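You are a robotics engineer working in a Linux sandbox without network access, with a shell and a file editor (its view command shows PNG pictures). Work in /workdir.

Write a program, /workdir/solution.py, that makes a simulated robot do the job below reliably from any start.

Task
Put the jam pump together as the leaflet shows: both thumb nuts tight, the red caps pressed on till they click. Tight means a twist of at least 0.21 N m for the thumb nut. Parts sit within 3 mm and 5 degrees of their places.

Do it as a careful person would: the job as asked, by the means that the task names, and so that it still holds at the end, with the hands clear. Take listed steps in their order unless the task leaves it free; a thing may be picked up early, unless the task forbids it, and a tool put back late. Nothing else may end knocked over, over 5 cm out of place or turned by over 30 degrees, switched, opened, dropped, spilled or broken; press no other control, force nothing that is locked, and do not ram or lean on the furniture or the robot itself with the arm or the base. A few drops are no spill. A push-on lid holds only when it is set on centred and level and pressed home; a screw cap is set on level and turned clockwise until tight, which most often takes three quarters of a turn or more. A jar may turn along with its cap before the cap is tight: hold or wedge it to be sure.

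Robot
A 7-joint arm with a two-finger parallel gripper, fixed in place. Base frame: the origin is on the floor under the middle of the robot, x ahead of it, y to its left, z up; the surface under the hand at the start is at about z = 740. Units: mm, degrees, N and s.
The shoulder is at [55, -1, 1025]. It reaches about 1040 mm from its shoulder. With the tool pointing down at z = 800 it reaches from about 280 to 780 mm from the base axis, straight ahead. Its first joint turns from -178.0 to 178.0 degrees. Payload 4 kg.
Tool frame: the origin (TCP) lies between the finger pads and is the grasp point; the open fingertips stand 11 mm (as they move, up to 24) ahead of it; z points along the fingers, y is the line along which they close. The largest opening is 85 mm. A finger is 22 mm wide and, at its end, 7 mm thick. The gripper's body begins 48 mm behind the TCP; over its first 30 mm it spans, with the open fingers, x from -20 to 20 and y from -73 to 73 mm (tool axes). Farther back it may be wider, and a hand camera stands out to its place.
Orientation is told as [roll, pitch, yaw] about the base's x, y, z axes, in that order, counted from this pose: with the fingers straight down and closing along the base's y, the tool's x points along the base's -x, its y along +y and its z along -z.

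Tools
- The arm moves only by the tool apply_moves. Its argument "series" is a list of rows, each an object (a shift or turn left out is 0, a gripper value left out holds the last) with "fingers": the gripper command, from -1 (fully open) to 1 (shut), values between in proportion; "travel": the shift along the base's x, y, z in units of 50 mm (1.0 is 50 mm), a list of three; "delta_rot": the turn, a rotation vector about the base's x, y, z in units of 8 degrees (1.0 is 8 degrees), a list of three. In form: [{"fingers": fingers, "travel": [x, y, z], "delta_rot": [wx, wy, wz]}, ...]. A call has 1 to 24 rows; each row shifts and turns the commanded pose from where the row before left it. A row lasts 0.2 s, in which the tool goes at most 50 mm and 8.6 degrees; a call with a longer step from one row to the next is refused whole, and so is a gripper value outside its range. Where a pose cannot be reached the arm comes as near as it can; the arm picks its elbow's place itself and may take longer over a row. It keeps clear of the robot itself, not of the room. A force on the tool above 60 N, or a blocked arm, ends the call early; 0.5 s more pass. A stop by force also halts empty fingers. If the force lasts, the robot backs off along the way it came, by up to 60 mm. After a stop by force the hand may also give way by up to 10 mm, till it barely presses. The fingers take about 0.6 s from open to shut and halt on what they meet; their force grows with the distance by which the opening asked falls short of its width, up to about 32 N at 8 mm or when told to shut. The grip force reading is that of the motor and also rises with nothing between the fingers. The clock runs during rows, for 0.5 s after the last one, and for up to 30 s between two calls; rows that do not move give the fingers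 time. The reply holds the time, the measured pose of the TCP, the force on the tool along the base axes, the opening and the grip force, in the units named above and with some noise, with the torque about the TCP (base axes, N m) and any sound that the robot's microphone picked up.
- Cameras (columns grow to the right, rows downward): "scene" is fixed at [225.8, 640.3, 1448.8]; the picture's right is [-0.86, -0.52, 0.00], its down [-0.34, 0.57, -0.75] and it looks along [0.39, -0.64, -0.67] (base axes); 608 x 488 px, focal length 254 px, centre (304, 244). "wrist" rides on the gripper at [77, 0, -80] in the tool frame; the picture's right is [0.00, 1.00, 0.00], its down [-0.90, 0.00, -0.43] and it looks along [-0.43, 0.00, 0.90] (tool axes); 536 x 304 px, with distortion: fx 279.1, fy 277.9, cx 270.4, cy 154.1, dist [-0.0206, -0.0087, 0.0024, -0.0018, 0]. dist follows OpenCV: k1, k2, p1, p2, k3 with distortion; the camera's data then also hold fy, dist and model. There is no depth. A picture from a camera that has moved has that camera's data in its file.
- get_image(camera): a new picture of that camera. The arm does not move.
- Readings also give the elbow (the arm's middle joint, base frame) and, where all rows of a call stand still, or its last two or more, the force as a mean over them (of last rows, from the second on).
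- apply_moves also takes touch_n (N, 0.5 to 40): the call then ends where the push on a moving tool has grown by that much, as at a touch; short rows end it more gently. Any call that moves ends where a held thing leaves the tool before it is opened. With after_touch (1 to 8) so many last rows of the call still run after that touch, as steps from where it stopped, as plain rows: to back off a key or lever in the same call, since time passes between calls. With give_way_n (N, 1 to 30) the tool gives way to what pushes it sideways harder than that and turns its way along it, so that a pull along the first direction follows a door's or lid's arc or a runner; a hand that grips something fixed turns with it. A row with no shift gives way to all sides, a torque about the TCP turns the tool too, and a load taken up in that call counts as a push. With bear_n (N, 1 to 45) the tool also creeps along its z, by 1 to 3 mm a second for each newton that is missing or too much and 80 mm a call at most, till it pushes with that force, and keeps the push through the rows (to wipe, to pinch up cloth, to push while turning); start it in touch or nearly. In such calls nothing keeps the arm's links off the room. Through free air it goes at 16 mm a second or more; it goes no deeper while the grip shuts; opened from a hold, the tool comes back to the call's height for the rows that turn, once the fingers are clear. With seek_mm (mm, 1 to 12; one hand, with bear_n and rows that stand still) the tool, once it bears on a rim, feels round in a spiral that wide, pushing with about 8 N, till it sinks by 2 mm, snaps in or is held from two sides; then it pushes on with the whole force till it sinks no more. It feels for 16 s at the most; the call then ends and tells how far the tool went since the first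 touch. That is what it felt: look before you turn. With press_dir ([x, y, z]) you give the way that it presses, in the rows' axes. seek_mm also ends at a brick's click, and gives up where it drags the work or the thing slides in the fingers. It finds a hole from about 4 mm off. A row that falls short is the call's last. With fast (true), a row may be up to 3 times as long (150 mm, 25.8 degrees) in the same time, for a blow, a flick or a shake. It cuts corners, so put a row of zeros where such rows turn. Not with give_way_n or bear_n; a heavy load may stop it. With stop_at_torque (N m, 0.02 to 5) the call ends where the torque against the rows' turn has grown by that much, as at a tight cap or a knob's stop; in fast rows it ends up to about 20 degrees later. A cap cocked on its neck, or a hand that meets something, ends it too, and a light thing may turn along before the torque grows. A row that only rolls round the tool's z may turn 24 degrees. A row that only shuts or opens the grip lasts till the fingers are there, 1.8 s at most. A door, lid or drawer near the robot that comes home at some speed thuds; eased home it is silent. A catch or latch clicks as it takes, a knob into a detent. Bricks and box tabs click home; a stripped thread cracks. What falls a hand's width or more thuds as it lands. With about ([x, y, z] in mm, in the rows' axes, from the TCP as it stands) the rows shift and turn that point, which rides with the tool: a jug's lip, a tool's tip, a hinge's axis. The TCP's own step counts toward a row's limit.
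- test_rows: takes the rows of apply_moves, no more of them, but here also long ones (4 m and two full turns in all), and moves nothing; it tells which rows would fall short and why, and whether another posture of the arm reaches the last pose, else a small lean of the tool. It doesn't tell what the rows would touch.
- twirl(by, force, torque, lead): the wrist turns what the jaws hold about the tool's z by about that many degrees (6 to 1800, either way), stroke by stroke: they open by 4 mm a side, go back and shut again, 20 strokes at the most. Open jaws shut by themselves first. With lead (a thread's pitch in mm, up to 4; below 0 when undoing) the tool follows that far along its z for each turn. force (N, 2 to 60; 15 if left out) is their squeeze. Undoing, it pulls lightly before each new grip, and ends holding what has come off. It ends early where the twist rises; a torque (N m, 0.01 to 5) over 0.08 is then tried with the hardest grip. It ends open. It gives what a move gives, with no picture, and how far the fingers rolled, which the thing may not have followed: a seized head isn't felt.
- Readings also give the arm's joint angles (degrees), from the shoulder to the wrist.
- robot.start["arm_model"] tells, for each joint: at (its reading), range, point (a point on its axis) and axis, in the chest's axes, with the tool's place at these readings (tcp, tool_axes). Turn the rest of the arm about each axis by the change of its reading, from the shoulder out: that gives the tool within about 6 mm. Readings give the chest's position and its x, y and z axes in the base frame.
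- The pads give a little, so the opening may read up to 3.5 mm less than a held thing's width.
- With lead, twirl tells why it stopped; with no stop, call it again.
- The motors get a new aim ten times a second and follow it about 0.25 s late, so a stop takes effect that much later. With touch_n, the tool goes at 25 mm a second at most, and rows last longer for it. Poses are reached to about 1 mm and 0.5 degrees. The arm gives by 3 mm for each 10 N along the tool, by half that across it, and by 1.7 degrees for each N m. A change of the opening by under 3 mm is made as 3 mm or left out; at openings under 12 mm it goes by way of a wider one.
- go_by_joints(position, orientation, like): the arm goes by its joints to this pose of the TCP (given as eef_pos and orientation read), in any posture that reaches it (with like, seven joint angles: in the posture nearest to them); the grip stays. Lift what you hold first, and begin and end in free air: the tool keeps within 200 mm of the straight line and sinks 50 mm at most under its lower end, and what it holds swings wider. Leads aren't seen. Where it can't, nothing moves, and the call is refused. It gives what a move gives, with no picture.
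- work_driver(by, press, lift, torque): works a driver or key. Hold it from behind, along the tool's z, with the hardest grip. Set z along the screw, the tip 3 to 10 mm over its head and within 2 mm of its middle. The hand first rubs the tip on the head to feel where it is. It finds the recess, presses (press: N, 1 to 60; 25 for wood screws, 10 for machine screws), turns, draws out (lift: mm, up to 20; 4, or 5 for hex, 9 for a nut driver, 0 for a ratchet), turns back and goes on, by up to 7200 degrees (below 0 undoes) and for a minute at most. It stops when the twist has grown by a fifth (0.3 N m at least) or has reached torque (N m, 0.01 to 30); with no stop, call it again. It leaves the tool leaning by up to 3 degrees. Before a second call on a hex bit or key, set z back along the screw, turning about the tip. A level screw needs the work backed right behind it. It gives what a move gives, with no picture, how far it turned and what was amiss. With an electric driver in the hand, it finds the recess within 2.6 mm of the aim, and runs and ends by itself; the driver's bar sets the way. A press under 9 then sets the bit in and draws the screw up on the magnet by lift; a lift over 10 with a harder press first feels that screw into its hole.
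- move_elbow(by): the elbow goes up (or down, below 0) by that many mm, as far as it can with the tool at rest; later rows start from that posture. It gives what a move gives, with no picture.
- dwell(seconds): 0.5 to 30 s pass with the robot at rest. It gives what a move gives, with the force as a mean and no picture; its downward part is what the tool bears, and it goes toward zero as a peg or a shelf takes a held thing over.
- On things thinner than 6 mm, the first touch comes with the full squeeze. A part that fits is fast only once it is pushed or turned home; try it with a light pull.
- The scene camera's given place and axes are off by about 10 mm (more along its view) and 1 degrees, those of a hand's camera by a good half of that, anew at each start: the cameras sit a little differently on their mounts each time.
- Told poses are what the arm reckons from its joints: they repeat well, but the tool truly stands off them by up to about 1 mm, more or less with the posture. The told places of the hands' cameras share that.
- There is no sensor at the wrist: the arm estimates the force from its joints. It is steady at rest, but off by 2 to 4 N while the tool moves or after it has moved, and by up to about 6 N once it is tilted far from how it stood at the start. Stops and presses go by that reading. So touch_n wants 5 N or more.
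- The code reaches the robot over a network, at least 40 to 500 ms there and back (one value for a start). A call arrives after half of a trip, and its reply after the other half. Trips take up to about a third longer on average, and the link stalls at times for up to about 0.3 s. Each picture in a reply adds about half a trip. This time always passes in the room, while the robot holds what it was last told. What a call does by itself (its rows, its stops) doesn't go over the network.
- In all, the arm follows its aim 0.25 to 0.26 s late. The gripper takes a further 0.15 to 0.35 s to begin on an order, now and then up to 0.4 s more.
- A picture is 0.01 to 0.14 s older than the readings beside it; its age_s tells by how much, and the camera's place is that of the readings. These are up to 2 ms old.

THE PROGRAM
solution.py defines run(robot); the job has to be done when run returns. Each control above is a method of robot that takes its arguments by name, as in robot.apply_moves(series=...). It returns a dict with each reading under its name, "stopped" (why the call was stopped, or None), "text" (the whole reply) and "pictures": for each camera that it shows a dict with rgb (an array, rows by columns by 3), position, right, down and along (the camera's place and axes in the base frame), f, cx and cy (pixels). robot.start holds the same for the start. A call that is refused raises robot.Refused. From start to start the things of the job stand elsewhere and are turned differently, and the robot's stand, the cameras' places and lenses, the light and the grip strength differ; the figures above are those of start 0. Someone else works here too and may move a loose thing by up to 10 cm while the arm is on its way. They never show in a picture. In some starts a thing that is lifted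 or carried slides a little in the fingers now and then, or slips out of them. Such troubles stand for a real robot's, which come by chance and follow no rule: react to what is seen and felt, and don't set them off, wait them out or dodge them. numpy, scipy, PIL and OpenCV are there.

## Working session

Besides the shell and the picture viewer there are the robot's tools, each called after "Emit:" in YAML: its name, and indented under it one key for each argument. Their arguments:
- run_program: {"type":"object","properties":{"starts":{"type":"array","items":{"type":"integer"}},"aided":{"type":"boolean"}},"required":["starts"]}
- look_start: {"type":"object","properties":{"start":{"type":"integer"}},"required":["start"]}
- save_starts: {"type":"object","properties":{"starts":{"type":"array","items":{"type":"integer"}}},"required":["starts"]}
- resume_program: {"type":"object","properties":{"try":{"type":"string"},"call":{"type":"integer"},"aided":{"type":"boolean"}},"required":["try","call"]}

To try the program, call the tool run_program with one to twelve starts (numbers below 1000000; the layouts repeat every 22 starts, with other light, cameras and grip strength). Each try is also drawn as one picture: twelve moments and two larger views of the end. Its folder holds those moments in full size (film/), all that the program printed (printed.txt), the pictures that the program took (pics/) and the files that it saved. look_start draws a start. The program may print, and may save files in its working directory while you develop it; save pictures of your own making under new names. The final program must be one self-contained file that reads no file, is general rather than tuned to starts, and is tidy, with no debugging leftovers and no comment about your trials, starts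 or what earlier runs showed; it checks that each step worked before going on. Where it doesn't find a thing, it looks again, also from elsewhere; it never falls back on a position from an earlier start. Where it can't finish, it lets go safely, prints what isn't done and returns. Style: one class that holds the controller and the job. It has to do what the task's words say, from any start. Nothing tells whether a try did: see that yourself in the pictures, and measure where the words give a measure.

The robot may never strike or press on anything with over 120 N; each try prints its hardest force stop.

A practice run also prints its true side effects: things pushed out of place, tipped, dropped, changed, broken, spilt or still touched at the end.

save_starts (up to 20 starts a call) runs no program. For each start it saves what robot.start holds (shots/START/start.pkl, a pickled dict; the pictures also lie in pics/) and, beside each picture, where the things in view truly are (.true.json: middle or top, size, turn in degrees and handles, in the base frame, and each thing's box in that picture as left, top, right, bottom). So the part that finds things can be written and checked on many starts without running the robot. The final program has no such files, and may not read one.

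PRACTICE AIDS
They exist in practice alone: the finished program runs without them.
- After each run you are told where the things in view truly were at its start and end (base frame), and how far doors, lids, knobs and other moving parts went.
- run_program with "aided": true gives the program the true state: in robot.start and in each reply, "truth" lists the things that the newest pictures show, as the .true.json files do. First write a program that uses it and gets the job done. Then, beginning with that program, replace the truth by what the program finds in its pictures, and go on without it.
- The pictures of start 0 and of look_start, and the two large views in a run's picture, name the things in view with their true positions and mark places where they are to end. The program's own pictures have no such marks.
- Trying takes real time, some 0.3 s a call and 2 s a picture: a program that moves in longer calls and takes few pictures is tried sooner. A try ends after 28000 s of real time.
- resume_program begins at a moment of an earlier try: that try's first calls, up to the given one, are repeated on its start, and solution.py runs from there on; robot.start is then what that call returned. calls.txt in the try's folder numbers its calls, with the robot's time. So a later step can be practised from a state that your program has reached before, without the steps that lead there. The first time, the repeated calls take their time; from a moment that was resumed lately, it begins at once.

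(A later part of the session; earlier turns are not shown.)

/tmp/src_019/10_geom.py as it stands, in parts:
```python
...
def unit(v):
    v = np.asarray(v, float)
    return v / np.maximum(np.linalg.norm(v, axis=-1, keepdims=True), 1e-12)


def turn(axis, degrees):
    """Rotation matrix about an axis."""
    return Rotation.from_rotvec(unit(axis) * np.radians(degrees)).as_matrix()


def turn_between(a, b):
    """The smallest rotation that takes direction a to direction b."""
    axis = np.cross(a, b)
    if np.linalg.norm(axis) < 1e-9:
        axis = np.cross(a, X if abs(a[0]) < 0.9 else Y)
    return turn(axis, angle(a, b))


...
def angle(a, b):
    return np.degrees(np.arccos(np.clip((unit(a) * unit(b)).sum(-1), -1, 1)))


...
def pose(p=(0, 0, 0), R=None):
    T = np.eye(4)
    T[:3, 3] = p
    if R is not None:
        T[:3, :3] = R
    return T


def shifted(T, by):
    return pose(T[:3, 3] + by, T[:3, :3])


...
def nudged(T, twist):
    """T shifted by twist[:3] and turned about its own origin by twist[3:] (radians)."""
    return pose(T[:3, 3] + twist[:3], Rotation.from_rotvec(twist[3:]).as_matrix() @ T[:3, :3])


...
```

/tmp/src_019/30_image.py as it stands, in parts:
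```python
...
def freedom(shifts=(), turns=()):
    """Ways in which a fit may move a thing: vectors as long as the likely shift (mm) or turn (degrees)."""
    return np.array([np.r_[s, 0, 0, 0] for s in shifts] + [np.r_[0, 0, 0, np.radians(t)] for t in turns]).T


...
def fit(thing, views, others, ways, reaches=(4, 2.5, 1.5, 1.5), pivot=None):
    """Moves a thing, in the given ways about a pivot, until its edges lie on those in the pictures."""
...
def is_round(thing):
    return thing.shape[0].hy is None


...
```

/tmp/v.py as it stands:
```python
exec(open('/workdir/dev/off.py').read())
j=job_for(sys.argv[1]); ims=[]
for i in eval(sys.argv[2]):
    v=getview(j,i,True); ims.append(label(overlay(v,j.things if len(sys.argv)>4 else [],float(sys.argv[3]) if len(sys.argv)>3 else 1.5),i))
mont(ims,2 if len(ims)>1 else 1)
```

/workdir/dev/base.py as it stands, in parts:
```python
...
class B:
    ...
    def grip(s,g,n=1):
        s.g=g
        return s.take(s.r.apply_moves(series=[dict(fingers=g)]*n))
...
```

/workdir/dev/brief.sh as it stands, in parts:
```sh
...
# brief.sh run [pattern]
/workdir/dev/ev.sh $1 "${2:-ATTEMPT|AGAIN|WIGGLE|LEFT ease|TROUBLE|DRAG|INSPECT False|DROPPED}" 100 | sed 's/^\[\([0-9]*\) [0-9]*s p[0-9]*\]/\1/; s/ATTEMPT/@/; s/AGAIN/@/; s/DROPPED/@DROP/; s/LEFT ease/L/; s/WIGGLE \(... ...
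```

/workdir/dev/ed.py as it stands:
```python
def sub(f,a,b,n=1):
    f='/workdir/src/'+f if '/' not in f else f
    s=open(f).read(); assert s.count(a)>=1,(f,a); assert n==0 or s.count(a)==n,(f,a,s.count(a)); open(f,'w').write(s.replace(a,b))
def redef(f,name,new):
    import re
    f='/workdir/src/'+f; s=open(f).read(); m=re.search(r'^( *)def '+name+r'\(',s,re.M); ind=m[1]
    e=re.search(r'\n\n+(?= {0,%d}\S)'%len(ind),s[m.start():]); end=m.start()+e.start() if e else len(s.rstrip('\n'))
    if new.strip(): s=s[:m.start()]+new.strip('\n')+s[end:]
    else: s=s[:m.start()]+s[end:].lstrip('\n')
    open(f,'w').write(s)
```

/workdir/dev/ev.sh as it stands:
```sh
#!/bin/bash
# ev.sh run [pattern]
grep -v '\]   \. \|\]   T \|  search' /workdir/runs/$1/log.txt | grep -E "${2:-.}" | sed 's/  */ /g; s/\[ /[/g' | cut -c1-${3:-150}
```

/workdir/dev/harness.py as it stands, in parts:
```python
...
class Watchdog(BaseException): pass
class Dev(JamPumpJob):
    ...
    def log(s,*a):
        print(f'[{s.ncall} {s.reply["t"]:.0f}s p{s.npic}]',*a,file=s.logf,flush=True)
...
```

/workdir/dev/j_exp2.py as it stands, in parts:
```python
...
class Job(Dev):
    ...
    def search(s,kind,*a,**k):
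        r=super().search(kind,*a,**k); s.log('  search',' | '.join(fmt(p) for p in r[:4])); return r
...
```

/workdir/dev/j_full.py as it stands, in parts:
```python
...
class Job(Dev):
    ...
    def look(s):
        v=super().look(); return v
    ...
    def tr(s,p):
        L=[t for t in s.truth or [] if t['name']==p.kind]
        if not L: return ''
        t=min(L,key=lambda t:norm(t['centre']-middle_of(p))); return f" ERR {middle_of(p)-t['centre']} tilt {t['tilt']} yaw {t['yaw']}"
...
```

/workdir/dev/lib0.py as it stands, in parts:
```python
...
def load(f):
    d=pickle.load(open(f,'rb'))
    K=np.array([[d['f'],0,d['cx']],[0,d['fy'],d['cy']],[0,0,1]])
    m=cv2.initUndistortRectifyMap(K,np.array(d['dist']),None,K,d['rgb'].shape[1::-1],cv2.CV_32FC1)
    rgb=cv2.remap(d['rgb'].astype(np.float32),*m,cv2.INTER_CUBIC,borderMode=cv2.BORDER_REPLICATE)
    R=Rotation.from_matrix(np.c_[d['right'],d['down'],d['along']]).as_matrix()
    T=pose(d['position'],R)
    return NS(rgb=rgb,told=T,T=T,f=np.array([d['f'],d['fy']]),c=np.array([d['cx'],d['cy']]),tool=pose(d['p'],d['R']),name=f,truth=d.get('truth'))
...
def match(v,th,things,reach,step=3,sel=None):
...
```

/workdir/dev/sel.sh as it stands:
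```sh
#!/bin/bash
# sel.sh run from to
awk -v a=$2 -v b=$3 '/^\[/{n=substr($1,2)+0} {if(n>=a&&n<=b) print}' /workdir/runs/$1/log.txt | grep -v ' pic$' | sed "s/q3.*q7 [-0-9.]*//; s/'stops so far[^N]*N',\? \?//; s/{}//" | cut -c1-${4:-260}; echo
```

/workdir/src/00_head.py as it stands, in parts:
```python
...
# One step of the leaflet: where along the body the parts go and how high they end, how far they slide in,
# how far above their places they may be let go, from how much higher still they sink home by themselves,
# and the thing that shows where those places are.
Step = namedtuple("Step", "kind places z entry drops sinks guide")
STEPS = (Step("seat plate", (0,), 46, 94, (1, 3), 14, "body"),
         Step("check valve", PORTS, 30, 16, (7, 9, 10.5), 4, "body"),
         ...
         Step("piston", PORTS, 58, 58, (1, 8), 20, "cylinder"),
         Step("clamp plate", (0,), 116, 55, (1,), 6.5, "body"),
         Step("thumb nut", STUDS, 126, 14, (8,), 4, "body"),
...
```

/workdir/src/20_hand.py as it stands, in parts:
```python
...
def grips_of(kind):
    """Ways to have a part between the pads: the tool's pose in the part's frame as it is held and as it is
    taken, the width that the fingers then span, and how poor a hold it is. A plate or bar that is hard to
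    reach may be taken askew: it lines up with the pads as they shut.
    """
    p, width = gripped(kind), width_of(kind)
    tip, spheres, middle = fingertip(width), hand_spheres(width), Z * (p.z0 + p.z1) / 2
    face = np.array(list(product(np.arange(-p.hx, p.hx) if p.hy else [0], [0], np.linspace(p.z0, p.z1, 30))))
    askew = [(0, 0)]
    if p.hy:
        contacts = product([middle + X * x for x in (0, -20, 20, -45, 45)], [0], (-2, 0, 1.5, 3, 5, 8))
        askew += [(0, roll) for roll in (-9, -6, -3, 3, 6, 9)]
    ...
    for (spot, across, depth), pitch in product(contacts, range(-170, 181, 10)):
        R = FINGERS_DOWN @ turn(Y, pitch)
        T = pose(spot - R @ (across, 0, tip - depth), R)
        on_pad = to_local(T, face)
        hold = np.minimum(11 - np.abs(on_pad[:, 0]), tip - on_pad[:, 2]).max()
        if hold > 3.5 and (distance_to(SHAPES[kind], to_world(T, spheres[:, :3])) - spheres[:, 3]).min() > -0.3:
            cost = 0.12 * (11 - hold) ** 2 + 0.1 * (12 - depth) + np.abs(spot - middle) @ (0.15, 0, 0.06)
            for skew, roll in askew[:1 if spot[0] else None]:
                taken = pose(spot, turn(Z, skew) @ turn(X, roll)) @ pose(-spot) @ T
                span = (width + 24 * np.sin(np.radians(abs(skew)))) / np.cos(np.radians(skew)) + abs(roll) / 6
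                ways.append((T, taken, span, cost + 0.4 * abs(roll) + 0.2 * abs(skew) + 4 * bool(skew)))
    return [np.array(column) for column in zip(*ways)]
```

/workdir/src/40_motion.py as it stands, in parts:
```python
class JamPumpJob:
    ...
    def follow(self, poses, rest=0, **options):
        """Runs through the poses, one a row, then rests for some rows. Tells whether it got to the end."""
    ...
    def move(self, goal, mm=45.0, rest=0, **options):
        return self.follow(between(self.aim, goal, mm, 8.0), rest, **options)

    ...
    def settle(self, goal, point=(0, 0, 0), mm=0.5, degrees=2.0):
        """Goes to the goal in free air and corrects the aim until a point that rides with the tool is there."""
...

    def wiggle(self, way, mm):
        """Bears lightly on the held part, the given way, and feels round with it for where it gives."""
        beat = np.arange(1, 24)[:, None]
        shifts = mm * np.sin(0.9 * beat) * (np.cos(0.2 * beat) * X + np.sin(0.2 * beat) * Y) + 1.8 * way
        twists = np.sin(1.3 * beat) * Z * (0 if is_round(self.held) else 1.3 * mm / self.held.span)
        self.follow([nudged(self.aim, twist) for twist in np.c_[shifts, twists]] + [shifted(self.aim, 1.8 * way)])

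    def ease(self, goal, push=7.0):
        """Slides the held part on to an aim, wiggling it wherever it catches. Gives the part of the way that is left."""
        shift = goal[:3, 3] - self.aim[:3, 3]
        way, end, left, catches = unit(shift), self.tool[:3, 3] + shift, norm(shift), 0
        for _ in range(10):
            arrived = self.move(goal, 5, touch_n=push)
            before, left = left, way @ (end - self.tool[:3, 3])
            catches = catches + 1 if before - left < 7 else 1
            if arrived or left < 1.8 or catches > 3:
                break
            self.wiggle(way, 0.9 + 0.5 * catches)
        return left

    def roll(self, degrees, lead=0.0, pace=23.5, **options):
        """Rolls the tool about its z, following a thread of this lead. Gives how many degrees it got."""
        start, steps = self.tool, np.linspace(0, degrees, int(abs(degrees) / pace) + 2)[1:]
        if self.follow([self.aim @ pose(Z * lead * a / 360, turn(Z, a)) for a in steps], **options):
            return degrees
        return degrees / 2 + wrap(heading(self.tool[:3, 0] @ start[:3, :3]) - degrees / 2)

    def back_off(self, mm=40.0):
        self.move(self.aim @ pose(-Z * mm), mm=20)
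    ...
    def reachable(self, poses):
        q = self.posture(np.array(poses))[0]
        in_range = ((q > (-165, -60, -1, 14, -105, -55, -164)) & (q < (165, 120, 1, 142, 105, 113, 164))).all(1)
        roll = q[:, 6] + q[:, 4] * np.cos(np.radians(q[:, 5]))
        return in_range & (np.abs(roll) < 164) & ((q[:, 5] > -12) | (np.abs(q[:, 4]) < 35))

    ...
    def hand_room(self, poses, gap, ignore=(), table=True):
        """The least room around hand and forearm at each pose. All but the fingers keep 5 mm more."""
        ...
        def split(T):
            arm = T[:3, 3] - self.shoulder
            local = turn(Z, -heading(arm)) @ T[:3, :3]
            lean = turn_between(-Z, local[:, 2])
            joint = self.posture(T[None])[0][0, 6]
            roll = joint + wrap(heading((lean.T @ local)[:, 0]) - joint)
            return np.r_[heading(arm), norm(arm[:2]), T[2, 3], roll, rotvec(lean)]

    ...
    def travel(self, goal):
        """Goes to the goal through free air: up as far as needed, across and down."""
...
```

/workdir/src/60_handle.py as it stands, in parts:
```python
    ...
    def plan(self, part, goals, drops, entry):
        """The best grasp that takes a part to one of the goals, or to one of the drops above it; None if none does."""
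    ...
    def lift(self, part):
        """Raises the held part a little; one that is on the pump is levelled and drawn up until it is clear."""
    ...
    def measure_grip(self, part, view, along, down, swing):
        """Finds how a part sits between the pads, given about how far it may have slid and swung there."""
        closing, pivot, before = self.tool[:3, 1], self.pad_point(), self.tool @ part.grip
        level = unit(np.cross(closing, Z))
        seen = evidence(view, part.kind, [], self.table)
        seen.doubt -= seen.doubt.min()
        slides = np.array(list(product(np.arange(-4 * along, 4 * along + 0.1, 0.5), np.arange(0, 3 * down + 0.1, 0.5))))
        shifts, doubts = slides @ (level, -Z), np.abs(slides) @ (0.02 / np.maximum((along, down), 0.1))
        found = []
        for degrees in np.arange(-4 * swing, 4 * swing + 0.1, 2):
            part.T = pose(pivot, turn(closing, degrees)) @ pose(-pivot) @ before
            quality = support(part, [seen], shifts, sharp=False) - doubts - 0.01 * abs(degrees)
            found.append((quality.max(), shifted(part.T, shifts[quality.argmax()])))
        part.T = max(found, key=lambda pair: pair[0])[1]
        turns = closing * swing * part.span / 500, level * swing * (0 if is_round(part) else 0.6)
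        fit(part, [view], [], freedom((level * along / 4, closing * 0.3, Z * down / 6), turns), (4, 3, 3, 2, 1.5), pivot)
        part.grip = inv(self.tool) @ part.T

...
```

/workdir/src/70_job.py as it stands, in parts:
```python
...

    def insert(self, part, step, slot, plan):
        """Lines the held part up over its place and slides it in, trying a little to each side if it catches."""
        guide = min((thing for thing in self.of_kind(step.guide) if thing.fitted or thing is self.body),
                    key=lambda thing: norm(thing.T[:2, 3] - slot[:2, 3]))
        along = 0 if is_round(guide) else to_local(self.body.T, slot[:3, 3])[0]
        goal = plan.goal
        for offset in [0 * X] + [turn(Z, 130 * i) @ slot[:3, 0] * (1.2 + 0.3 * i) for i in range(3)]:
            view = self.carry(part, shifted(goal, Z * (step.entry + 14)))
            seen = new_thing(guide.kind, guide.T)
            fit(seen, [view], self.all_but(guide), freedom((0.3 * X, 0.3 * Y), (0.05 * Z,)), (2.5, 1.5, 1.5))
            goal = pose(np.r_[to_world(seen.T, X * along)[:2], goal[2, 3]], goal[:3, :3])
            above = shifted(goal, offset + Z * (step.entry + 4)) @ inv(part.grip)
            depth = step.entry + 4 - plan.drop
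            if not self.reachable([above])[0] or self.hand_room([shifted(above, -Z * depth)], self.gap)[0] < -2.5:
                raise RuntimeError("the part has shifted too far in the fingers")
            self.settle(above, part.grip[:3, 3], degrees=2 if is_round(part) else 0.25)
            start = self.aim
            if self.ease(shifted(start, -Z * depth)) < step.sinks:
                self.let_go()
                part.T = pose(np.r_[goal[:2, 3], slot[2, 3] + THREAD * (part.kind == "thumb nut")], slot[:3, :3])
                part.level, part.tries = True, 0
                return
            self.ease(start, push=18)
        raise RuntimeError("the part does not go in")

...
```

```bash
cd /workdir; dev/ev.sh 020_start62 | sed -n '/^\[452 /,$p' | grep -v WIGGLE | cut -c1-140; echo; dev/ev.sh 020_start59 | sed -n '/left on/,$p' | cut -c1-140; echo; dev/ev.sh 020_start25 | sed -n '/^\[169 /,+12p' | cut -c1-140; dev/ev.sh 020_start36 | grep -A12 'ATTEMPT clamp' | head -14| cut -c1-140; python3 /tmp/v.py 020_start62 "[95,96,98,99]" 1 o
```

```text
[452 742s p102] GRIP 3 d [-0.12 -0.03 -0.42] rot [1.09 -0.72 -0.15] q [-0.13] ERR [0.25 5.95 -4.2 ] tilt 5 yaw -90.0
[461 766s p102] LEFT ease 49.5
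[464 768s p103] GRIP 3 d [-0.22 0.02 -0.28] rot [2.15 -3.8 -0.35] q [-0.11] ERR [0.47 5.78 -4.11] tilt 4 yaw -90.0
[472 790s p103] LEFT ease 49.5
[473 791s p103] TROUBLE the part does not go in
[475 795s p104] GRIP 3 d [0.2 0.2 -0.54] rot [-0.16 -5.9 -0.01] q [-0.11] ERR [4.35 2.28 -5.66] tilt 11 yaw -146.0
[482 810s p104] ATTEMPT clamp plate
[486 818s p106] INSPECT True clamp p [310.14 -375.28 744.96] ax0.0 h34.2 q0.53L ERR [0.14 -0.28 -0.04] tilt 0 yaw -146.0
[486 818s p106] PLAN clamp plate 0s cost 6.1 grip [-0. 0. 24.74] pitch 0 drop 1 span 48 q [-56. 42. -0. 105. -0. 33. -89.]
[488 824s p107] SEEN [-0.5 0. 0. ] ERR [0.14 -0.28 -0.04] tilt 0 yaw -146.0
[492 829s p108] GRIP 0 d [0.25 0.08 0. ] rot [0. 0. 0.] q [0.18] ERR [-0.21 -0.23 -0.04] tilt 0 yaw -146.0
[495 835s p109] GRIP 3 d [0.03 0.04 -0.05] rot [-0.53 0.04 0. ] q [0.13] ERR [-0.21 0.03 -0.09] tilt 0 yaw -90.0
[507 855s p111] CHECK clamp p [525.58 0.66 860.96] ax0.0 h-90.2 q0.33L [-0.32 -0.27 0. ] ERR [0.58 -0.34 -0.04] tilt 0 yaw -90.0

[427 789s p84] EXP left on shoulder
[432 797s p86] CHECK clamp p [370.68 -442.44 861.16] ax0.0 h-135.0 q0.30L [0. 0. 0.] ERR [-1.32 -0.44 -9.84] tilt 0 yaw -135.0
[432 797s p86] TROUBLE the part is not seen in its place
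[432 797s p86] ATTEMPT clamp plate
[436 802s p88] INSPECT True clamp p [372.12 -442.91 870.82] ax0.9 h-135.0 q0.34f ERR [0.12 -0.91 -0.18] tilt 0 yaw -135.0
[436 802s p88] PLAN clamp plate 0s cost 0.6 grip [-0. 0. 18.24] pitch 0 drop 1 span 48 q [-55. 39. -0. 81. -0. 59. 100.]
[438 811s p89] SEEN [0.5 1. 0. ] ERR [0.12 -0.91 -0.18] tilt 0 yaw -135.0
[444 818s p90] GRIP 0 d [0.09 0.13 0. ] rot [0.78 -0.64 0.01] q [0.02] ERR [0.8 0.1 0.81] tilt 1 yaw -135.0
[448 822s p91] GRIP 3 d [-0.11 -0.01 0.22] rot [-0.05 0.19 -0. ] q [0.15] ERR [0.8 0.1 0.3] tilt 0 yaw -135.0
[452 833s p91] WIGGLE 1.4 at 124.0 sank 1.9
[458 841s p93] CHECK clamp p [370.43 -442.91 861.16] ax0.0 h-135.4 q0.37L [0.51 0.15 0. ] ERR [-0.57 0.09 0.16] tilt 0 yaw -135.0

[169 350s p50] ATTEMPT cylinder
[173 358s p52] INSPECT True cylinde [74.61 -499.39 759.56] ax89.7 h1.8 q0.46f ERR [0.61 -0.39 1.56] tilt 90 yaw 92.0
[173 358s p52] PLAN cylinder 1s cost 5.6 grip [-35.51 0. 31.48] pitch 60 drop 1 span 36 q [-70. 52. -0. 90. 36. 54. 47.]
[175 363s p53] SEEN [0.5 0. 0. ] ERR [0.61 -0.39 1.56] tilt 90 yaw 92.0
[179 369s p54] GRIP 0 d [1.46 -0.13 -1.22] rot [-0. -0.52 -0. ] q [0.01] ERR [2.52 0.38 1.53] tilt 90 yaw 92.0
[182 376s p55] GRIP 3 d [-2.17 0.02 -0.6 ] rot [-0. -2.45 0. ] q [0.23] ERR [-1.5 -0.95 0.99] tilt 0 yaw 150.0
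[185 385s p55] WIGGLE 1.4 at 54.1 sank 1.6
[191 392s p57] CHECK cylinde [409.1 -407.31 820.36] ax0.0 h-135.0 q0.37L [-1.36 2.37 0. ] ERR [0.1 -0.31 -0.64] tilt 0 yaw 151.0
[191 392s p57] ATTEMPT cylinder
[195 403s p59] INSPECT True cylinde [540.57 -288.67 780.36] ax0.0 h-0.0 q0.58L ERR [0.57 0.33 -0.64] tilt 0 yaw 62.0
[195 403s p59] PLAN cylinder 1s cost 0.5 grip [-0. 0. 51.98] pitch 0 drop 1 span 36 q [-31. 48. -0. 80. -0. 51. 76.]
[197 408s p60] SEEN [0. 0. 0.] ERR [0.57 0.33 -0.64] tilt 0 yaw 62.0
[201 414s p61] GRIP 0 d [0.74 -0.13 -0. ] rot [0. -0. -0.] q [0.19] ERR [0.78 1.19 -0.64] tilt 0 yaw 62.0
[295 526s p91] ATTEMPT clamp plate
[299 532s p93] INSPECT True clamp p [115.22 -719.33 758.96] ax0.0 h177.5 q0.46L ERR [-0.78 0.67 -0.04] tilt 0 yaw 177.0
[299 532s p93] PLAN clamp plate 0s cost 1.9 grip [-0. 0. 18.24] pitch 0 drop 1 span 48 q [-86. 77. -0. 20. 0. 83. 83.]
[301 540s p94] SEEN [1. 0. 0.] ERR [-0.78 0.67 -0.04] tilt 0 yaw 177.0
[306 546s p95] GRIP 0 d [-0.56 0.03 0. ] rot [-0. 0. -0.] q [0.11] ERR [-0.31 -0.14 -0.04] tilt 0 yaw 177.0
[309 551s p96] GRIP 3 d [0.28 0.23 -0.72] rot [-1.65 -0.14 0.02] q [0.15] ERR [-0.71 0.2 0.68] tilt 0 yaw 180.0
[315 562s p96] WIGGLE 1.4 at 139.4 sank 1.4
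[325 584s p96] EXP A 3 False 18 126.0 
[326 585s p96] LEFT ease 7.2
[334 629s p96] EXP B 3 True 42 124.2 None{}stopped in row 3: it sank and bears again, or is held from two sides; the commanded pose is now t
[335 630s p96] LEFT ease 5.6
[339 634s p96] EXP C 0 True 0 124.4 
[340 635s p96] LEFT ease 3.2
--
```

View /tmp/a.png

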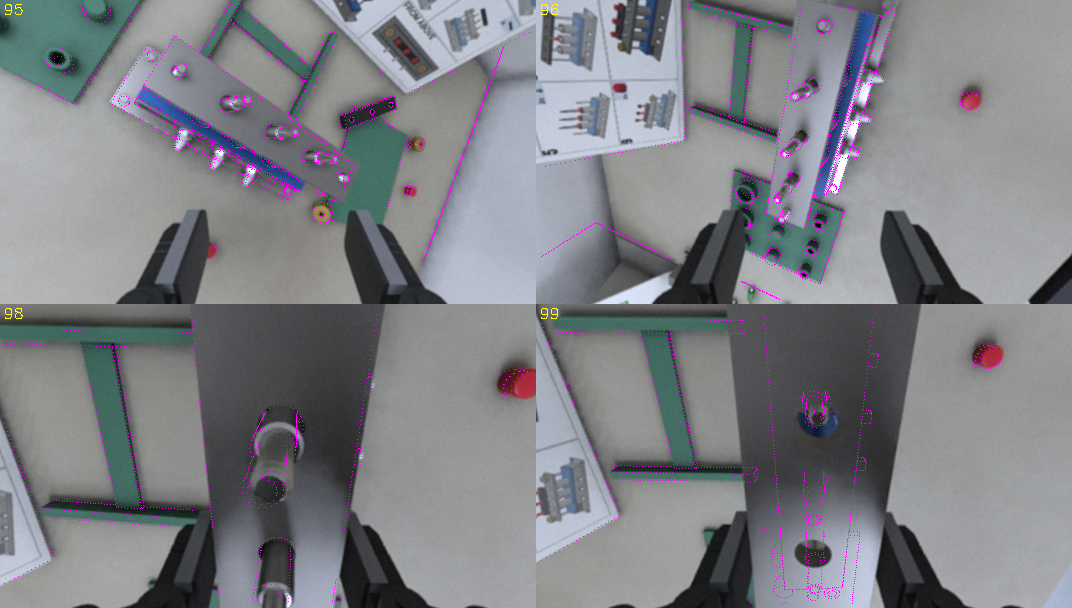

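```bash
cd /workdir; dev/sel.sh 020_start36 309 340 400 | sed "s/  */ /g; s/apply//; s/^\[\([0-9]*\) [0-9]*s \(p[0-9]*\)\]/\1/; s/[{}']//g; s/, / /g; s/stopped in //; s/touch_n/t/; s/gap.*q7 [-0-9.]*//" | cut -c1-135; grep -h 'T body' runs/0{19,20}_start36/log.txt; python3 - <<'EOF'
import pickle
for i in (95,96,97):
    d=pickle.load(open(f'/workdir/runs/020_start36/p{i:03d}.pkl','rb'))
    print([(t['name'][:5],t['centre'],t['yaw'],t['tilt']) for t in d['truth'] if t['centre'][2]>780 and t['name']!='leaflet'])
EOF
```

```text
309 GRIP 3 d [ 0.28 0.23 -0.72] rot [-1.65 -0.14 0.02] q [0.15] ERR [-0.71 0.2 0.68] tilt 0 yaw 180.0
310 .  1 [151.1 -524.6 933.2] [-1.5 -0.5 -179.8] F [ 2. 2.1 -0.9] T [-0.32 0.21 0.14] gap 47.9 26.1 
311 .  1 [150.9 -524.4 932.0] [-1.5 -0.5 -179.8] F [ 1.9 1.6 -1.2] T [-0.23 0.22 0.15] gap 47.9 25.6 
312 .  1 [152.0 -523.0 933.1] [-1.5 -0.5 -179.8] F [ 1.2 0.3 -1.8] T [0.01 0.03 0.09] gap 47.9 26.0 
313 .  1 [151.2 -524.6 932.1] [-1.5 -0.5 -179.8] F [ 0.8 0. -1.5] T [0.02 0.09 0.06] gap 47.9 25.7 
314 .  9 t: 7.0 [150.7 -524.5 899.0] [-1.4 -0.6 -180.0] F [ 0.3 0.2 -2.1] T [-0.01 0.05 0.08] gap 47.9 25.7 row 9: "TOUCH"
315 .  24 [150.7 -524.7 897.6] [-1.8 -0.4 -179.9] F [-0.4 2.4 -2.2] T [-0.32 -0.12 0.02] gap 47.9 25.5 
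315 WIGGLE 1.4 at 139.4 sank 1.4
316 .  2 t: 7.0 [150.7 -525.0 888.2] [-1.8 -0.3 -179.9] F [ 0.6 -0.1 -1.6] T [-0.13 0.04 0.0] gap 47.9 26.0 
317 .  1 [151.0 -524.7 888.5] [-1.8 -0.5 179.9] F [-2. -0.8 -1.3] T [0.01 0.12 0.08] gap 47.9 25.7 
318 .  2 t: 7 [150.8 -524.5 883.6] [-1.7 -0.7 179.8] F [-0.6 1.2 -2. ] T [-0.3 0.25 -0.02] gap 47.9 25.8 row 2: "TOUCH"
319 .  1 t: 7 [150.8 -524.5 883.7] [-1.7 -0.7 179.7] F [-1.1 1.2 -1.7] T [-0.29 0.19 -0.07] gap 47.9 26.2 row 1: "TOUCH"
320 .  24 [150.8 -525.0 883.6] [-1.7 -0.7 179.9] F [-3.2 1.4 1. ] T [-0.14 0.08 -0.01] gap 47.9 25.5 
321 .  1 t: 7 [150.8 -525.0 883.6] [-1.7 -0.7 179.9] F [-3.6 2.7 4.4] T [-0.12 0.05 0.09] gap 47.9 25.8 
322 .  24 [151.0 -525.5 883.7] [-1.4 -0.5 179.7] F [-3.2 2.3 6.7] T [-0.19 0.07 0.13] gap 47.9 25.7 
323 .  1 t: 7 [151.0 -525.5 883.7] [-1.4 -0.6 179.8] F [-3. 0.7 3. ] T [-0.21 0.07 0.12] gap 47.9 25.7 
324 .  24 [151.2 -525.6 883.5] [-1.5 -0.7 179.8] F [-3.7 1.2 8.9] T [-0.14 -0.01 0.13] gap 47.9 25.7 
325 .  1 t: 7 [151.2 -525.6 883.5] [-1.5 -0.7 179.8] F [-3.5 0.1 5.7] T [-0.14 -0.05 0.12] gap 47.9 25.7 
325 EXP A 3 False 18 126.0 
326 .  2 t: 18 [151.6 -524.3 884.8] [-1.7 -1.3 179.2] F [-1.9 -2.2 -6.2] T [-0.1 0.3 -0.25] gap 47.9 26.2 
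326 LEFT ease 7.2
327 .  1 [151.5 -524.9 885.0] [-1.6 -1.1 179.5] F [ 1.2 -3.1 -6.5] T [-0.23 0.17 -0.45] gap 47.9 25.6 
328 .  1 [151.4 -524.1 885.1] [-1.2 -0.8 179.2] F [ 1.6 -5.8 -6.4] T [-0.27 -0.03 -0.72] gap 47.9 25.9 
329 .  2 t: 7 [150.9 -524.0 883.3] [-1.0 -0.2 179.7] F [ 0. -3.1 3. ] T [-0.09 -0.24 -0.38] gap 47.9 25.9 
330 .  3 bear_n: 10 seek_mm: 4 press_dir: [0 0 -1] [151.2 -524.9 882.7] [-1.5 -0.9 -179.2] F [ 0.93 -0.8 5.94] T [-0.03 0.51 0.03] gap 
331 .  1 t: 7 [151.2 -524.8 882.6] [-1.4 -0.9 -179.2] F [-0.2 2. 10.9] T [0.02 0.52 0.05] gap 47.9 26.0 
332 .  3 bear_n: 10 seek_mm: 5 press_dir: [0 0 -1] [151.0 -523.6 882.7] [-0.8 -0.1 180.0] F [0.48 0.44 5.91] T [-0.02 0.24 -0.02] gap 4
333 .  1 t: 7 [151.0 -523.7 882.6] [-0.7 -0.1 -180.0] F [0.4 1.3 3.5] T [0.0 0.28 0.03] gap 47.9 25.8 
334 .  3 bear_n: 10 seek_mm: 6 press_dir: [0 0 -1] [150.6 -523.4 881.7] [-0.4 -0.6 179.5] F [ 0.51 -0.5 6.46] T [0.06 0.33 0.51] gap 47
334 EXP B 3 True 42 124.2 Nonerow 3: it sank and bears again or is held from two sides; the commanded pose is now the measured oneNone
335 .  2 t: 18 [150.9 -521.8 882.4] [-0.5 -0.8 178.5] F [-5.9 -0.9 -1.9] T [-0.17 0.2 -0.17] gap 47.9 26.0 
335 LEFT ease 5.6
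336 .  1 [150.9 -522.3 882.2] [-1.6 -0.2 178.7] F [-5.1 -3.9 -1.1] T [0.02 0.22 -0.23] gap 47.9 25.4 
337 .  1 [150.9 -522.3 882.2] [-1.6 -0.2 178.7] F [-5.2 -4.01 -1.22] T [0.03 0.25 -0.27] gap 47.9 25.8 
338 .  1 [150.6 -523.5 882.2] [-2.0 -0.1 179.0] F [-3.2 -2.7 -2.5] T [-0.07 0.1 -0.23] gap 47.9 25.4 
339 .  2 t: 7 [150.5 -524.1 881.9] [-1.9 0.2 179.5] F [ 0.3 0.1 -1.6] T [-0.07 -0.04 0.06] gap 47.9 25.6 row 2: "TOUCH"
339 EXP C 0 True 0 124.4 
340 .  2 t: 18 [151.1 -523.6 884.8] [-2.0 -0.3 179.3] F [ 1. 0.4 -8.6] T [-0.18 0.13 -0.13] gap 47.9 25.6 
340 LEFT ease 3.2

[23 45s p9]   T body [ 150.21 -523.53  809.96] ax0.0 h-179.9 q0.40L
[23 44s p9]   T body [ 149.99 -523.73  809.96] ax0.0 h-179.9 q0.40L
[('seat ', [150.0, -525.0, 791.0], -180.0, 0), ('clamp', [151.0, -524.0, 930.0], 180.0, 0), ('check', [200.0, -525.0, 784.0], 141.0, 0), ('cylin', [151.0, -525.0, 821.0], 127.0, 0), ('pisto', [99.0, -526.0, 854.0], 151.0, 0), ('check', [150.0, -526.0, 784.0], 64.0, 0), ('cylin', [201.0, -523.0, 821.0], 103.0, 0), ('pisto', [150.0, -525.0, 854.0], 150.0, 0), ('check', [100.0, -525.0, 784.0], -1.0, 0), ('cylin', [100.0, -525.0, 821.0], -128.0, 0), ('pisto', [201.0, -523.0, 854.0], 86.0, 0)]
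[('seat ', [150.0, -525.0, 791.0], -180.0, 0), ('clamp', [151.0, -520.0, 871.0], 177.0, 11), ('check', [200.0, -526.0, 784.0], 140.0, 1), ('cylin', [150.0, -525.0, 821.0], 126.0, 0), ('pisto', [101.0, -521.0, 855.0], 148.0, 6), ('check', [150.0, -525.0, 784.0], 63.0, 1), ('cylin', [199.0, -524.0, 821.0], 103.0, 0), ('pisto', [150.0, -522.0, 855.0], 152.0, 4), ('check', [101.0, -525.0, 784.0], -1.0, 0), ('cylin', [100.0, -525.0, 821.0], -127.0, 0), ('pisto', [200.0, -523.0, 855.0], 79.0, 2)]
[('seat ', [150.0, -525.0, 791.0], -180.0, 0), ('clamp', [151.0, -520.0, 871.0], 177.0, 11), ('check', [200.0, -526.0, 784.0], 140.0, 1), ('cylin', [150.0, -525.0, 821.0], 126.0, 0), ('pisto', [101.0, -521.0, 855.0], 148.0, 6), ('check', [150.0, -525.0, 784.0], 63.0, 1), ('cylin', [199.0, -524.0, 821.0], 103.0, 0), ('pisto', [150.0, -522.0, 855.0], 152.0, 4), ('check', [101.0, -525.0, 784.0], -1.0, 0), ('cylin', [100.0, -525.0, 821.0], -127.0, 0), ('pisto', [200.0, -523.0, 855.0], 79.0, 2)]
```

```bash
cd /workdir; for r in runs/01[789]_* runs/020_*; do awk -v R=$(basename $r) '/ATTEMPT/{k=$5} /PLAN/{p=$0} /GRIP 3/&&(k=="seat"||k=="clamp"||k=="yoke"){s=$0; sub(/.*rot \[ */,"",s); split(s,a," "); n++; if (a[1]>0.9||a[1]<-0.9) {sub(/.*cost/,"",p); gsub(/  */," ",s); gsub(/  */," ",p); print R,k,s,"|",substr(p,1,45)}}' $r/log.txt; done | cut -c1-190
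```

```text
019_start28 clamp 1.98 0.02 -0.01] q [0.2] ERR [0.94 0.15 0.4 ] tilt 0 yaw -135.0 |  1.6 grip [-0. 0. 18.24] pitch 0 drop 1 span 
019_start30 clamp 1.79 -0.2 0.3 ] q [0.16] ERR [-0.31 0.44 0.49] tilt 0 yaw -90.0 |  2.1 grip [-0.87 0. 18.17] pitch 10 drop 1 sp
019_start34 clamp 1.02 -0.04 -0.01] q [0.16] ERR [ 0.81 -0.77 -0.32] tilt 0 yaw -90.0 |  0.7 grip [-0. 0. 18.24] pitch 0 drop 1 span 
019_start35 clamp -1.55 -0.22 0.01] q [0.2] ERR [0.52 0.39 0.13] tilt 0 yaw -90.0 |  0.7 grip [-0. 0. 18.24] pitch 0 drop 1 span 
019_start38 clamp -1.57 -0.15 0.01] q [0.22] ERR [-0.62 0.62 -0.03] tilt 0 yaw -90.0 |  0.7 grip [-0. 0. 18.24] pitch 0 drop 1 span 
020_start22 clamp -1.54 -0.07 0.02] q [0.14] ERR [0.72 0.03 0.16] tilt 0 yaw -135.0 |  2.0 grip [-0. 0. 18.24] pitch 0 drop 1 span 
020_start32 clamp -4.01 -0.07 0.01] q [0.14] ERR [-0.29 0.32 -0.43] tilt 6 yaw -135.0 |  3.9 grip [-0. 0. 18.24] pitch 0 drop 1 span 
020_start36 clamp -1.65 -0.14 0.02] q [0.15] ERR [-0.71 0.2 0.68] tilt 0 yaw 180.0 |  1.9 grip [-0. 0. 18.24] pitch 0 drop 1 span 
020_start46 seat -1.6 -0.08 -0.29] q [0.38] ERR [ 0.19 0.38 -0.2 ] tilt 0 yaw -90.0 |  4.2 grip [-0.87 0. 22.5 ] pitch 10 drop 3 sp
020_start47 clamp -1.83 -0.36 -0.01] q [0.14] ERR [ 0.57 -0.4 0.18] tilt 3 yaw -135.0 |  2.5 grip [-0. 0. 18.24] pitch 0 drop 1 span 
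020_start51 clamp -2.55 -0.04 -0.02] q [0.12] ERR [-0.27 -0.03 -0.48] tilt 3 yaw -135.0 |  2.8 grip [-0. 0. 18.24] pitch 0 drop 1 span 
020_start59 clamp 1.71 -0.15 -0.01] q [0.11] ERR [ 0.55 -0.45 -0.04] tilt 3 yaw -135.0 |  2.5 grip [-0. 0. 18.24] pitch 0 drop 1 span 
020_start62 clamp -1.22 1.6 0.03] q [-0.06] ERR [ 0.03 4.68 -4.17] tilt 4 yaw -90.0 |  1.2 grip [-0. 0. 18.24] pitch 0 drop 1 span 
020_start62 clamp -2.82 3.95 0.1 ] q [-0.07] ERR [-0.31 6.34 -4.77] tilt 2 yaw -90.0 |  1.2 grip [-0. 0. 18.24] pitch 0 drop 1 span 
020_start62 clamp 1.09 -0.72 -0.15] q [-0.13] ERR [ 0.25 5.95 -4.2 ] tilt 5 yaw -90.0 |  1.2 grip [-0. 0. 18.24] pitch 0 drop 1 span 
020_start62 clamp 2.15 -3.8 -0.35] q [-0.11] ERR [ 0.47 5.78 -4.11] tilt 4 yaw -90.0 |  1.2 grip [-0. 0. 18.24] pitch 0 drop 1 span 
```

```bash
cd /workdir; python3 - <<'EOF'
import glob,re,pickle,numpy as np
for r in sorted(glob.glob('runs/01[4-9]_*')+glob.glob('runs/020_*')):
    k=None
    try: L=open(r+'/log.txt').readlines()
    except: continue
    for l in L:
        m=re.search(r'PLAN (\w+ \w+)',l)
        if m: k=m[1]; pl=l.split('grip')[-1][:32]
        m=re.match(r'\[\d+ \d+s p(\d+)\] GRIP (\S+).*tilt (\S+)',l)
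        if m and k in('seat plate','clamp plate','yoke bar'):
            try: d=pickle.load(open(f'{r}/p{int(m[1])-1:03d}.pkl','rb'))
            except: continue
            roll=np.degrees(np.arcsin(d['R'][2,1]))
            if m[2]=='0': r0=roll; t0=m[3]; g0=d['gap']
            elif abs(r0)>1.5: print(r[5:],k,'pick roll %.1f tilt %s gap %.1f | carry roll %.1f tilt %s gap %.1f'%(r0,t0,g0,roll,m[3],d['gap']),pl); r0=0
EOF
```

```text
014_start10 clamp plate pick roll -6.3 tilt 0 gap 48.8 | carry roll -0.2 tilt 6 gap 48.8  [-0.    0.   18.24] pitch 0 dro
014_start2 yoke bar pick roll 9.9 tilt 4 gap 24.7 | carry roll 0.0 tilt 11 gap 24.7  [-1.04  0.   28.34] pitch 10 dr
016_start21 clamp plate pick roll 7.2 tilt 11 gap 48.0 | carry roll 0.3 tilt 1 gap 48.0  [-0.    0.   18.24] pitch 0 dro
016_start21 yoke bar pick roll 3.2 tilt 4 gap 24.2 | carry roll 0.1 tilt 1 gap 24.2  [ 3.    0.   27.63] pitch -30 d
016_start4 seat plate pick roll 2.3 tilt 2 gap 52.4 | carry roll -0.1 tilt 3 gap 52.4  [-0.87  0.   24.  ] pitch 10 dr
018_start10 clamp plate pick roll -6.0 tilt 0 gap 48.4 | carry roll -0.1 tilt 6 gap 48.4  [-0.    0.   18.24] pitch 0 dro
018_start29 clamp plate pick roll 3.3 tilt 0 gap 48.3 | carry roll -0.2 tilt 4 gap 48.3  [-0.    0.   18.24] pitch 0 dro
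018_start33 yoke bar pick roll -10.2 tilt 16 gap 24.8 | carry roll 0.1 tilt 6 gap 24.8  [-0.    0.   26.93] pitch 0 dro
018_start41 clamp plate pick roll 3.0 tilt 0 gap 48.3 | carry roll 0.3 tilt 3 gap 48.3  [-0.    0.   18.24] pitch 0 dro
018_start5 yoke bar pick roll -1.9 tilt 3 gap 24.0 | carry roll -0.1 tilt 1 gap 24.0  [-0.    0.   24.93] pitch 0 dro
019_start30 yoke bar pick roll 2.2 tilt 5 gap 23.9 | carry roll 0.1 tilt 3 gap 23.9  [-3.    0.   31.13] pitch 30 dr
019_start37 clamp plate pick roll 3.2 tilt 0 gap 48.5 | carry roll 0.5 tilt 1 gap 47.9  [-0.    0.   18.24] pitch 0 dro
019_start42 clamp plate pick roll 2.9 tilt 0 gap 48.4 | carry roll 0.0 tilt 3 gap 48.4  [-0.    0.   18.24] pitch 0 dro
019_start43 yoke bar pick roll 1.8 tilt 4 gap 24.1 | carry roll 0.2 tilt 1 gap 24.1  [ 2.05  0.   26.57] pitch -20 d
020_start25 clamp plate pick roll -3.2 tilt 0 gap 48.3 | carry roll -0.1 tilt 3 gap 48.3  [-0.    0.   18.24] pitch 0 dro
020_start32 clamp plate pick roll -6.2 tilt 0 gap 48.8 | carry roll -0.3 tilt 6 gap 48.8  [-0.    0.   18.24] pitch 0 dro
020_start47 clamp plate pick roll -3.2 tilt 0 gap 48.4 | carry roll 0.3 tilt 3 gap 48.4  [-0.    0.   18.24] pitch 0 dro
020_start51 clamp plate pick roll -2.8 tilt 0 gap 48.4 | carry roll 0.1 tilt 3 gap 48.4  [-0.    0.   18.24] pitch 0 dro
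020_start59 clamp plate pick roll 2.7 tilt 0 gap 48.3 | carry roll 0.0 tilt 3 gap 48.3  [-0.    0.   18.24] pitch 0 dro
020_start62 clamp plate pick roll -5.7 tilt 4 gap 48.4 | carry roll -1.8 tilt 4 gap 48.4  [-0.    0.   18.24] pitch 0 dro
```

```bash
cd /workdir; cat > /tmp/e.py <<'EOF'
import sys; sys.path.insert(0,'/workdir/dev')
from ed import *
sub('20_hand.py','''                taken = pose(spot, turn(Z, skew) @ turn(X, roll)) @ pose(-spot) @ T
''','''                held = pose(spot, turn(X, roll)) @ pose(-spot) @ T
                taken = pose(spot, turn(Z, skew)) @ pose(-spot) @ held
''')
sub('20_hand.py','ways.append((T, taken,','ways.append((held, taken,')
sub('20_hand.py','''reach may be taken askew: it lines up with the pads as they shut.''','''reach may be taken with a leaning hand, or askew, in which case it lines up with the pads as they shut.''')
sub('60_handle.py','''        turns = closing * swing * part.span / 500, level * swing * (0 if is_round(part) else 0.6)
        fit(part, [view], [], freedom((level * along / 4, closing * 0.3, Z * down / 6), turns), (4, 3, 3, 2, 1.5), pivot)
''','''        ways = freedom((level * along / 4, closing * 0.3, Z * down / 6), (closing * swing * part.span / 500,))
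        fit(part, [view], [], ways, (4, 3, 3, 2, 1.5), pivot)
''')
redef('60_handle.py','carry','''
    def look_at_grip(self, part):
        """Takes a picture and finds from it how the part is held by now."""
        view = self.look()
        self.measure_grip(part, view, along=0.5, down=max(part.height / 14, 2.5), swing=5 * (part.span > 45))
        return view

    def carry(self, part, goal):
        """Takes the held part to a pose in free air and looks at how it is held there."""
        self.travel(goal @ inv(part.grip))
        return self.look_at_grip(part)
''')
redef('40_motion.py','wiggle','''
    def wiggle(self, way, mm):
        """Bears lightly on the held part, the given way, and circles with it, ever wider, for where it gives."""
        beat = np.arange(1, 24)[:, None]
        radius = mm - 1.2 + beat / 20
        shifts = radius * (np.cos(0.8 * beat) * X + np.sin(0.8 * beat) * Y) + way
        twists = np.sin(1.3 * beat) * Z * (0 if is_round(self.held) else 1.3 * np.minimum(radius, 2.4) / self.held.span)
        self.follow([nudged(self.aim, twist) for twist in np.c_[shifts, twists]] + [shifted(self.aim, way)])
''')
redef('40_motion.py','ease','''
    def ease(self, goal, push=7.0):
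        """Slides the held part on to an aim, wiggling it wherever it catches. Gives how much of the way is left."""
        shift = goal[:3, 3] - self.aim[:3, 3]
        way, end, left, catches = unit(shift), self.tool[:3, 3] + shift, norm(shift), 0
        for _ in range(10):
            arrived = self.move(goal, 5, touch_n=push)
            before, left = left, way @ (end - self.tool[:3, 3])
            catches = catches + 1 if before - left < 7 else 1
            if arrived or left < 1.8 or catches > 2:
                break
            self.wiggle(way, 1.2 + 1.2 * catches)
        return left

    def seek(self):
        """Feels round with the held part for a hole under it and pushes it in. Gives how far it sank."""
        height = self.tool[2, 3]
        self.follow([], rest=3, bear_n=10, seek_mm=4, press_dir=[0, 0, -1])
        self.aim = self.tool.copy()
        return height - self.tool[2, 3]
''')
sub('70_job.py','''            depth = step.entry + 4 - plan.drop
            if not self.reachable([above])[0] or self.hand_room([shifted(above, -Z * depth)], self.gap)[0] < -2.5:
''','''            lowest = shifted(above, Z * (plan.drop - step.entry - 4))
            if not self.reachable([above])[0] or self.hand_room([lowest], self.gap)[0] < -2.5:
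''')
sub('70_job.py','''            start = self.aim
            if self.ease(shifted(start, -Z * depth)) < step.sinks:
''','''            if self.lower(step, plan.drop):
''')
sub('70_job.py','''            self.ease(start, push=18)
''','''            self.look_at_grip(part)
            self.lift(part)
''')
sub('70_job.py','''    def insert(self,''','''    def lower(self, step, drop):
        """Slides the held part down from 4 mm over its entry. Tells whether it got deep enough to be let go.
        A plate with one end on a ledge tips in the fingers without being felt, so it is wiggled past each.
        """
        home, floor = shifted(self.aim, -Z * (step.entry + 4)), self.tool[2, 3] - step.entry - 4
        for ledge in step.ledges:
            if self.ease(shifted(home, Z * (ledge - 1.5))) > 5:
                break
            self.wiggle(-Z, 2.2)
        goal, depth = shifted(home, Z * drop), floor + drop
        for _ in range(3):
            if self.ease(goal) < step.sinks or self.seek() < 2 or self.tool[2, 3] < depth + step.sinks:
                break
            goal = shifted(self.aim, Z * (depth - self.tool[2, 3]))
        return self.tool[2, 3] < depth + step.sinks

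    def insert(self,''')
sub('00_head.py','''# how far above their places they may be let go, from how much higher still they sink home by themselves,
# and the thing that shows where those places are.
Step = namedtuple("Step", "kind places z entry drops sinks guide")
STEPS = (Step("seat plate", (0,), 46, 94, (1, 3), 14, "body"),''','''# how far above their places they may be let go, from how much higher still they sink home by themselves,
# the thing that shows where those places are, and how far above them the studs and rods get thicker.
Step = namedtuple("Step", "kind places z entry drops sinks guide ledges", defaults=[()])
STEPS = (Step("seat plate", (0,), 46, 94, (1, 3), 14, "body", (94, 80)),''')
sub('00_head.py','''55, (1,), 6.5, "body"),''','''55, (1,), 6.5, "body", (33, 24, 10)),''')
EOF
python3 /tmp/e.py; cat >> dev/j_full.py <<'EOF'
    def seek(s):
        t=s.reply['t']; r=super().seek(); s.log('SEEK',round(r,1),round(s.reply['t']-t),str(s.reply['stopped'])[18:60]); return r
EOF
sed -i 's/ATTEMPT|AGAIN|/ATTEMPT|SEEK|AGAIN|/; s/|DRAG|NOT|DROP/|DRAG|SEEK|NOT|DROP/' dev/brief.sh
cp dev/j_full.py dev/j_exp3.py; cat >> dev/j_exp3.py <<'EOF'
Full=Job
class Job(Full):
    MAXREAL=1100; tested=False
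    def lower(s,step,drop):
        if s.tested: return super().lower(step,drop)
        s.tested=True; part=s.held; top=s.tool@part.grip; top=pose(top[:3,3],turn_between(top[:3,2]*top[2,2],Z)@top[:3,:3])
        for k in range(12):
            j=k//2; mm=(0.7,1.2,1.7)[j%3]; off=np.r_[turn(Z,100*j+s.body.T[0,3]*77)@X*mm,0,0,np.radians(0.3)*(j%2*2-1)]
            s.settle(nudged(top,off)@inv(part.grip),part.grip[:3,3],degrees=.25); t=s.reply['t']
            ok=super().lower(step._replace(sinks=4,ledges=step.ledges if k%2 else ()),68); t=s.reply['t']-t
            s.look_at_grip(part); s.log('EXP','new' if k%2 else 'old',mm,ok,round(t),s.tr(part).split('tilt')[1].split()[0],round(min(angle(part.T[:3,2],Z),angle(part.T[:3,2],-Z)),1))
            s.lift(part); s.carry(part,shifted(top,Z*10))
        raise Watchdog()
    def attempt(s,step,slot):
        if s.tested and step.kind!='seat plate': raise Watchdog()
        return super().attempt(step,slot)
EOF
dev/build.sh j_exp3
```

```text
1860 solution.py
```

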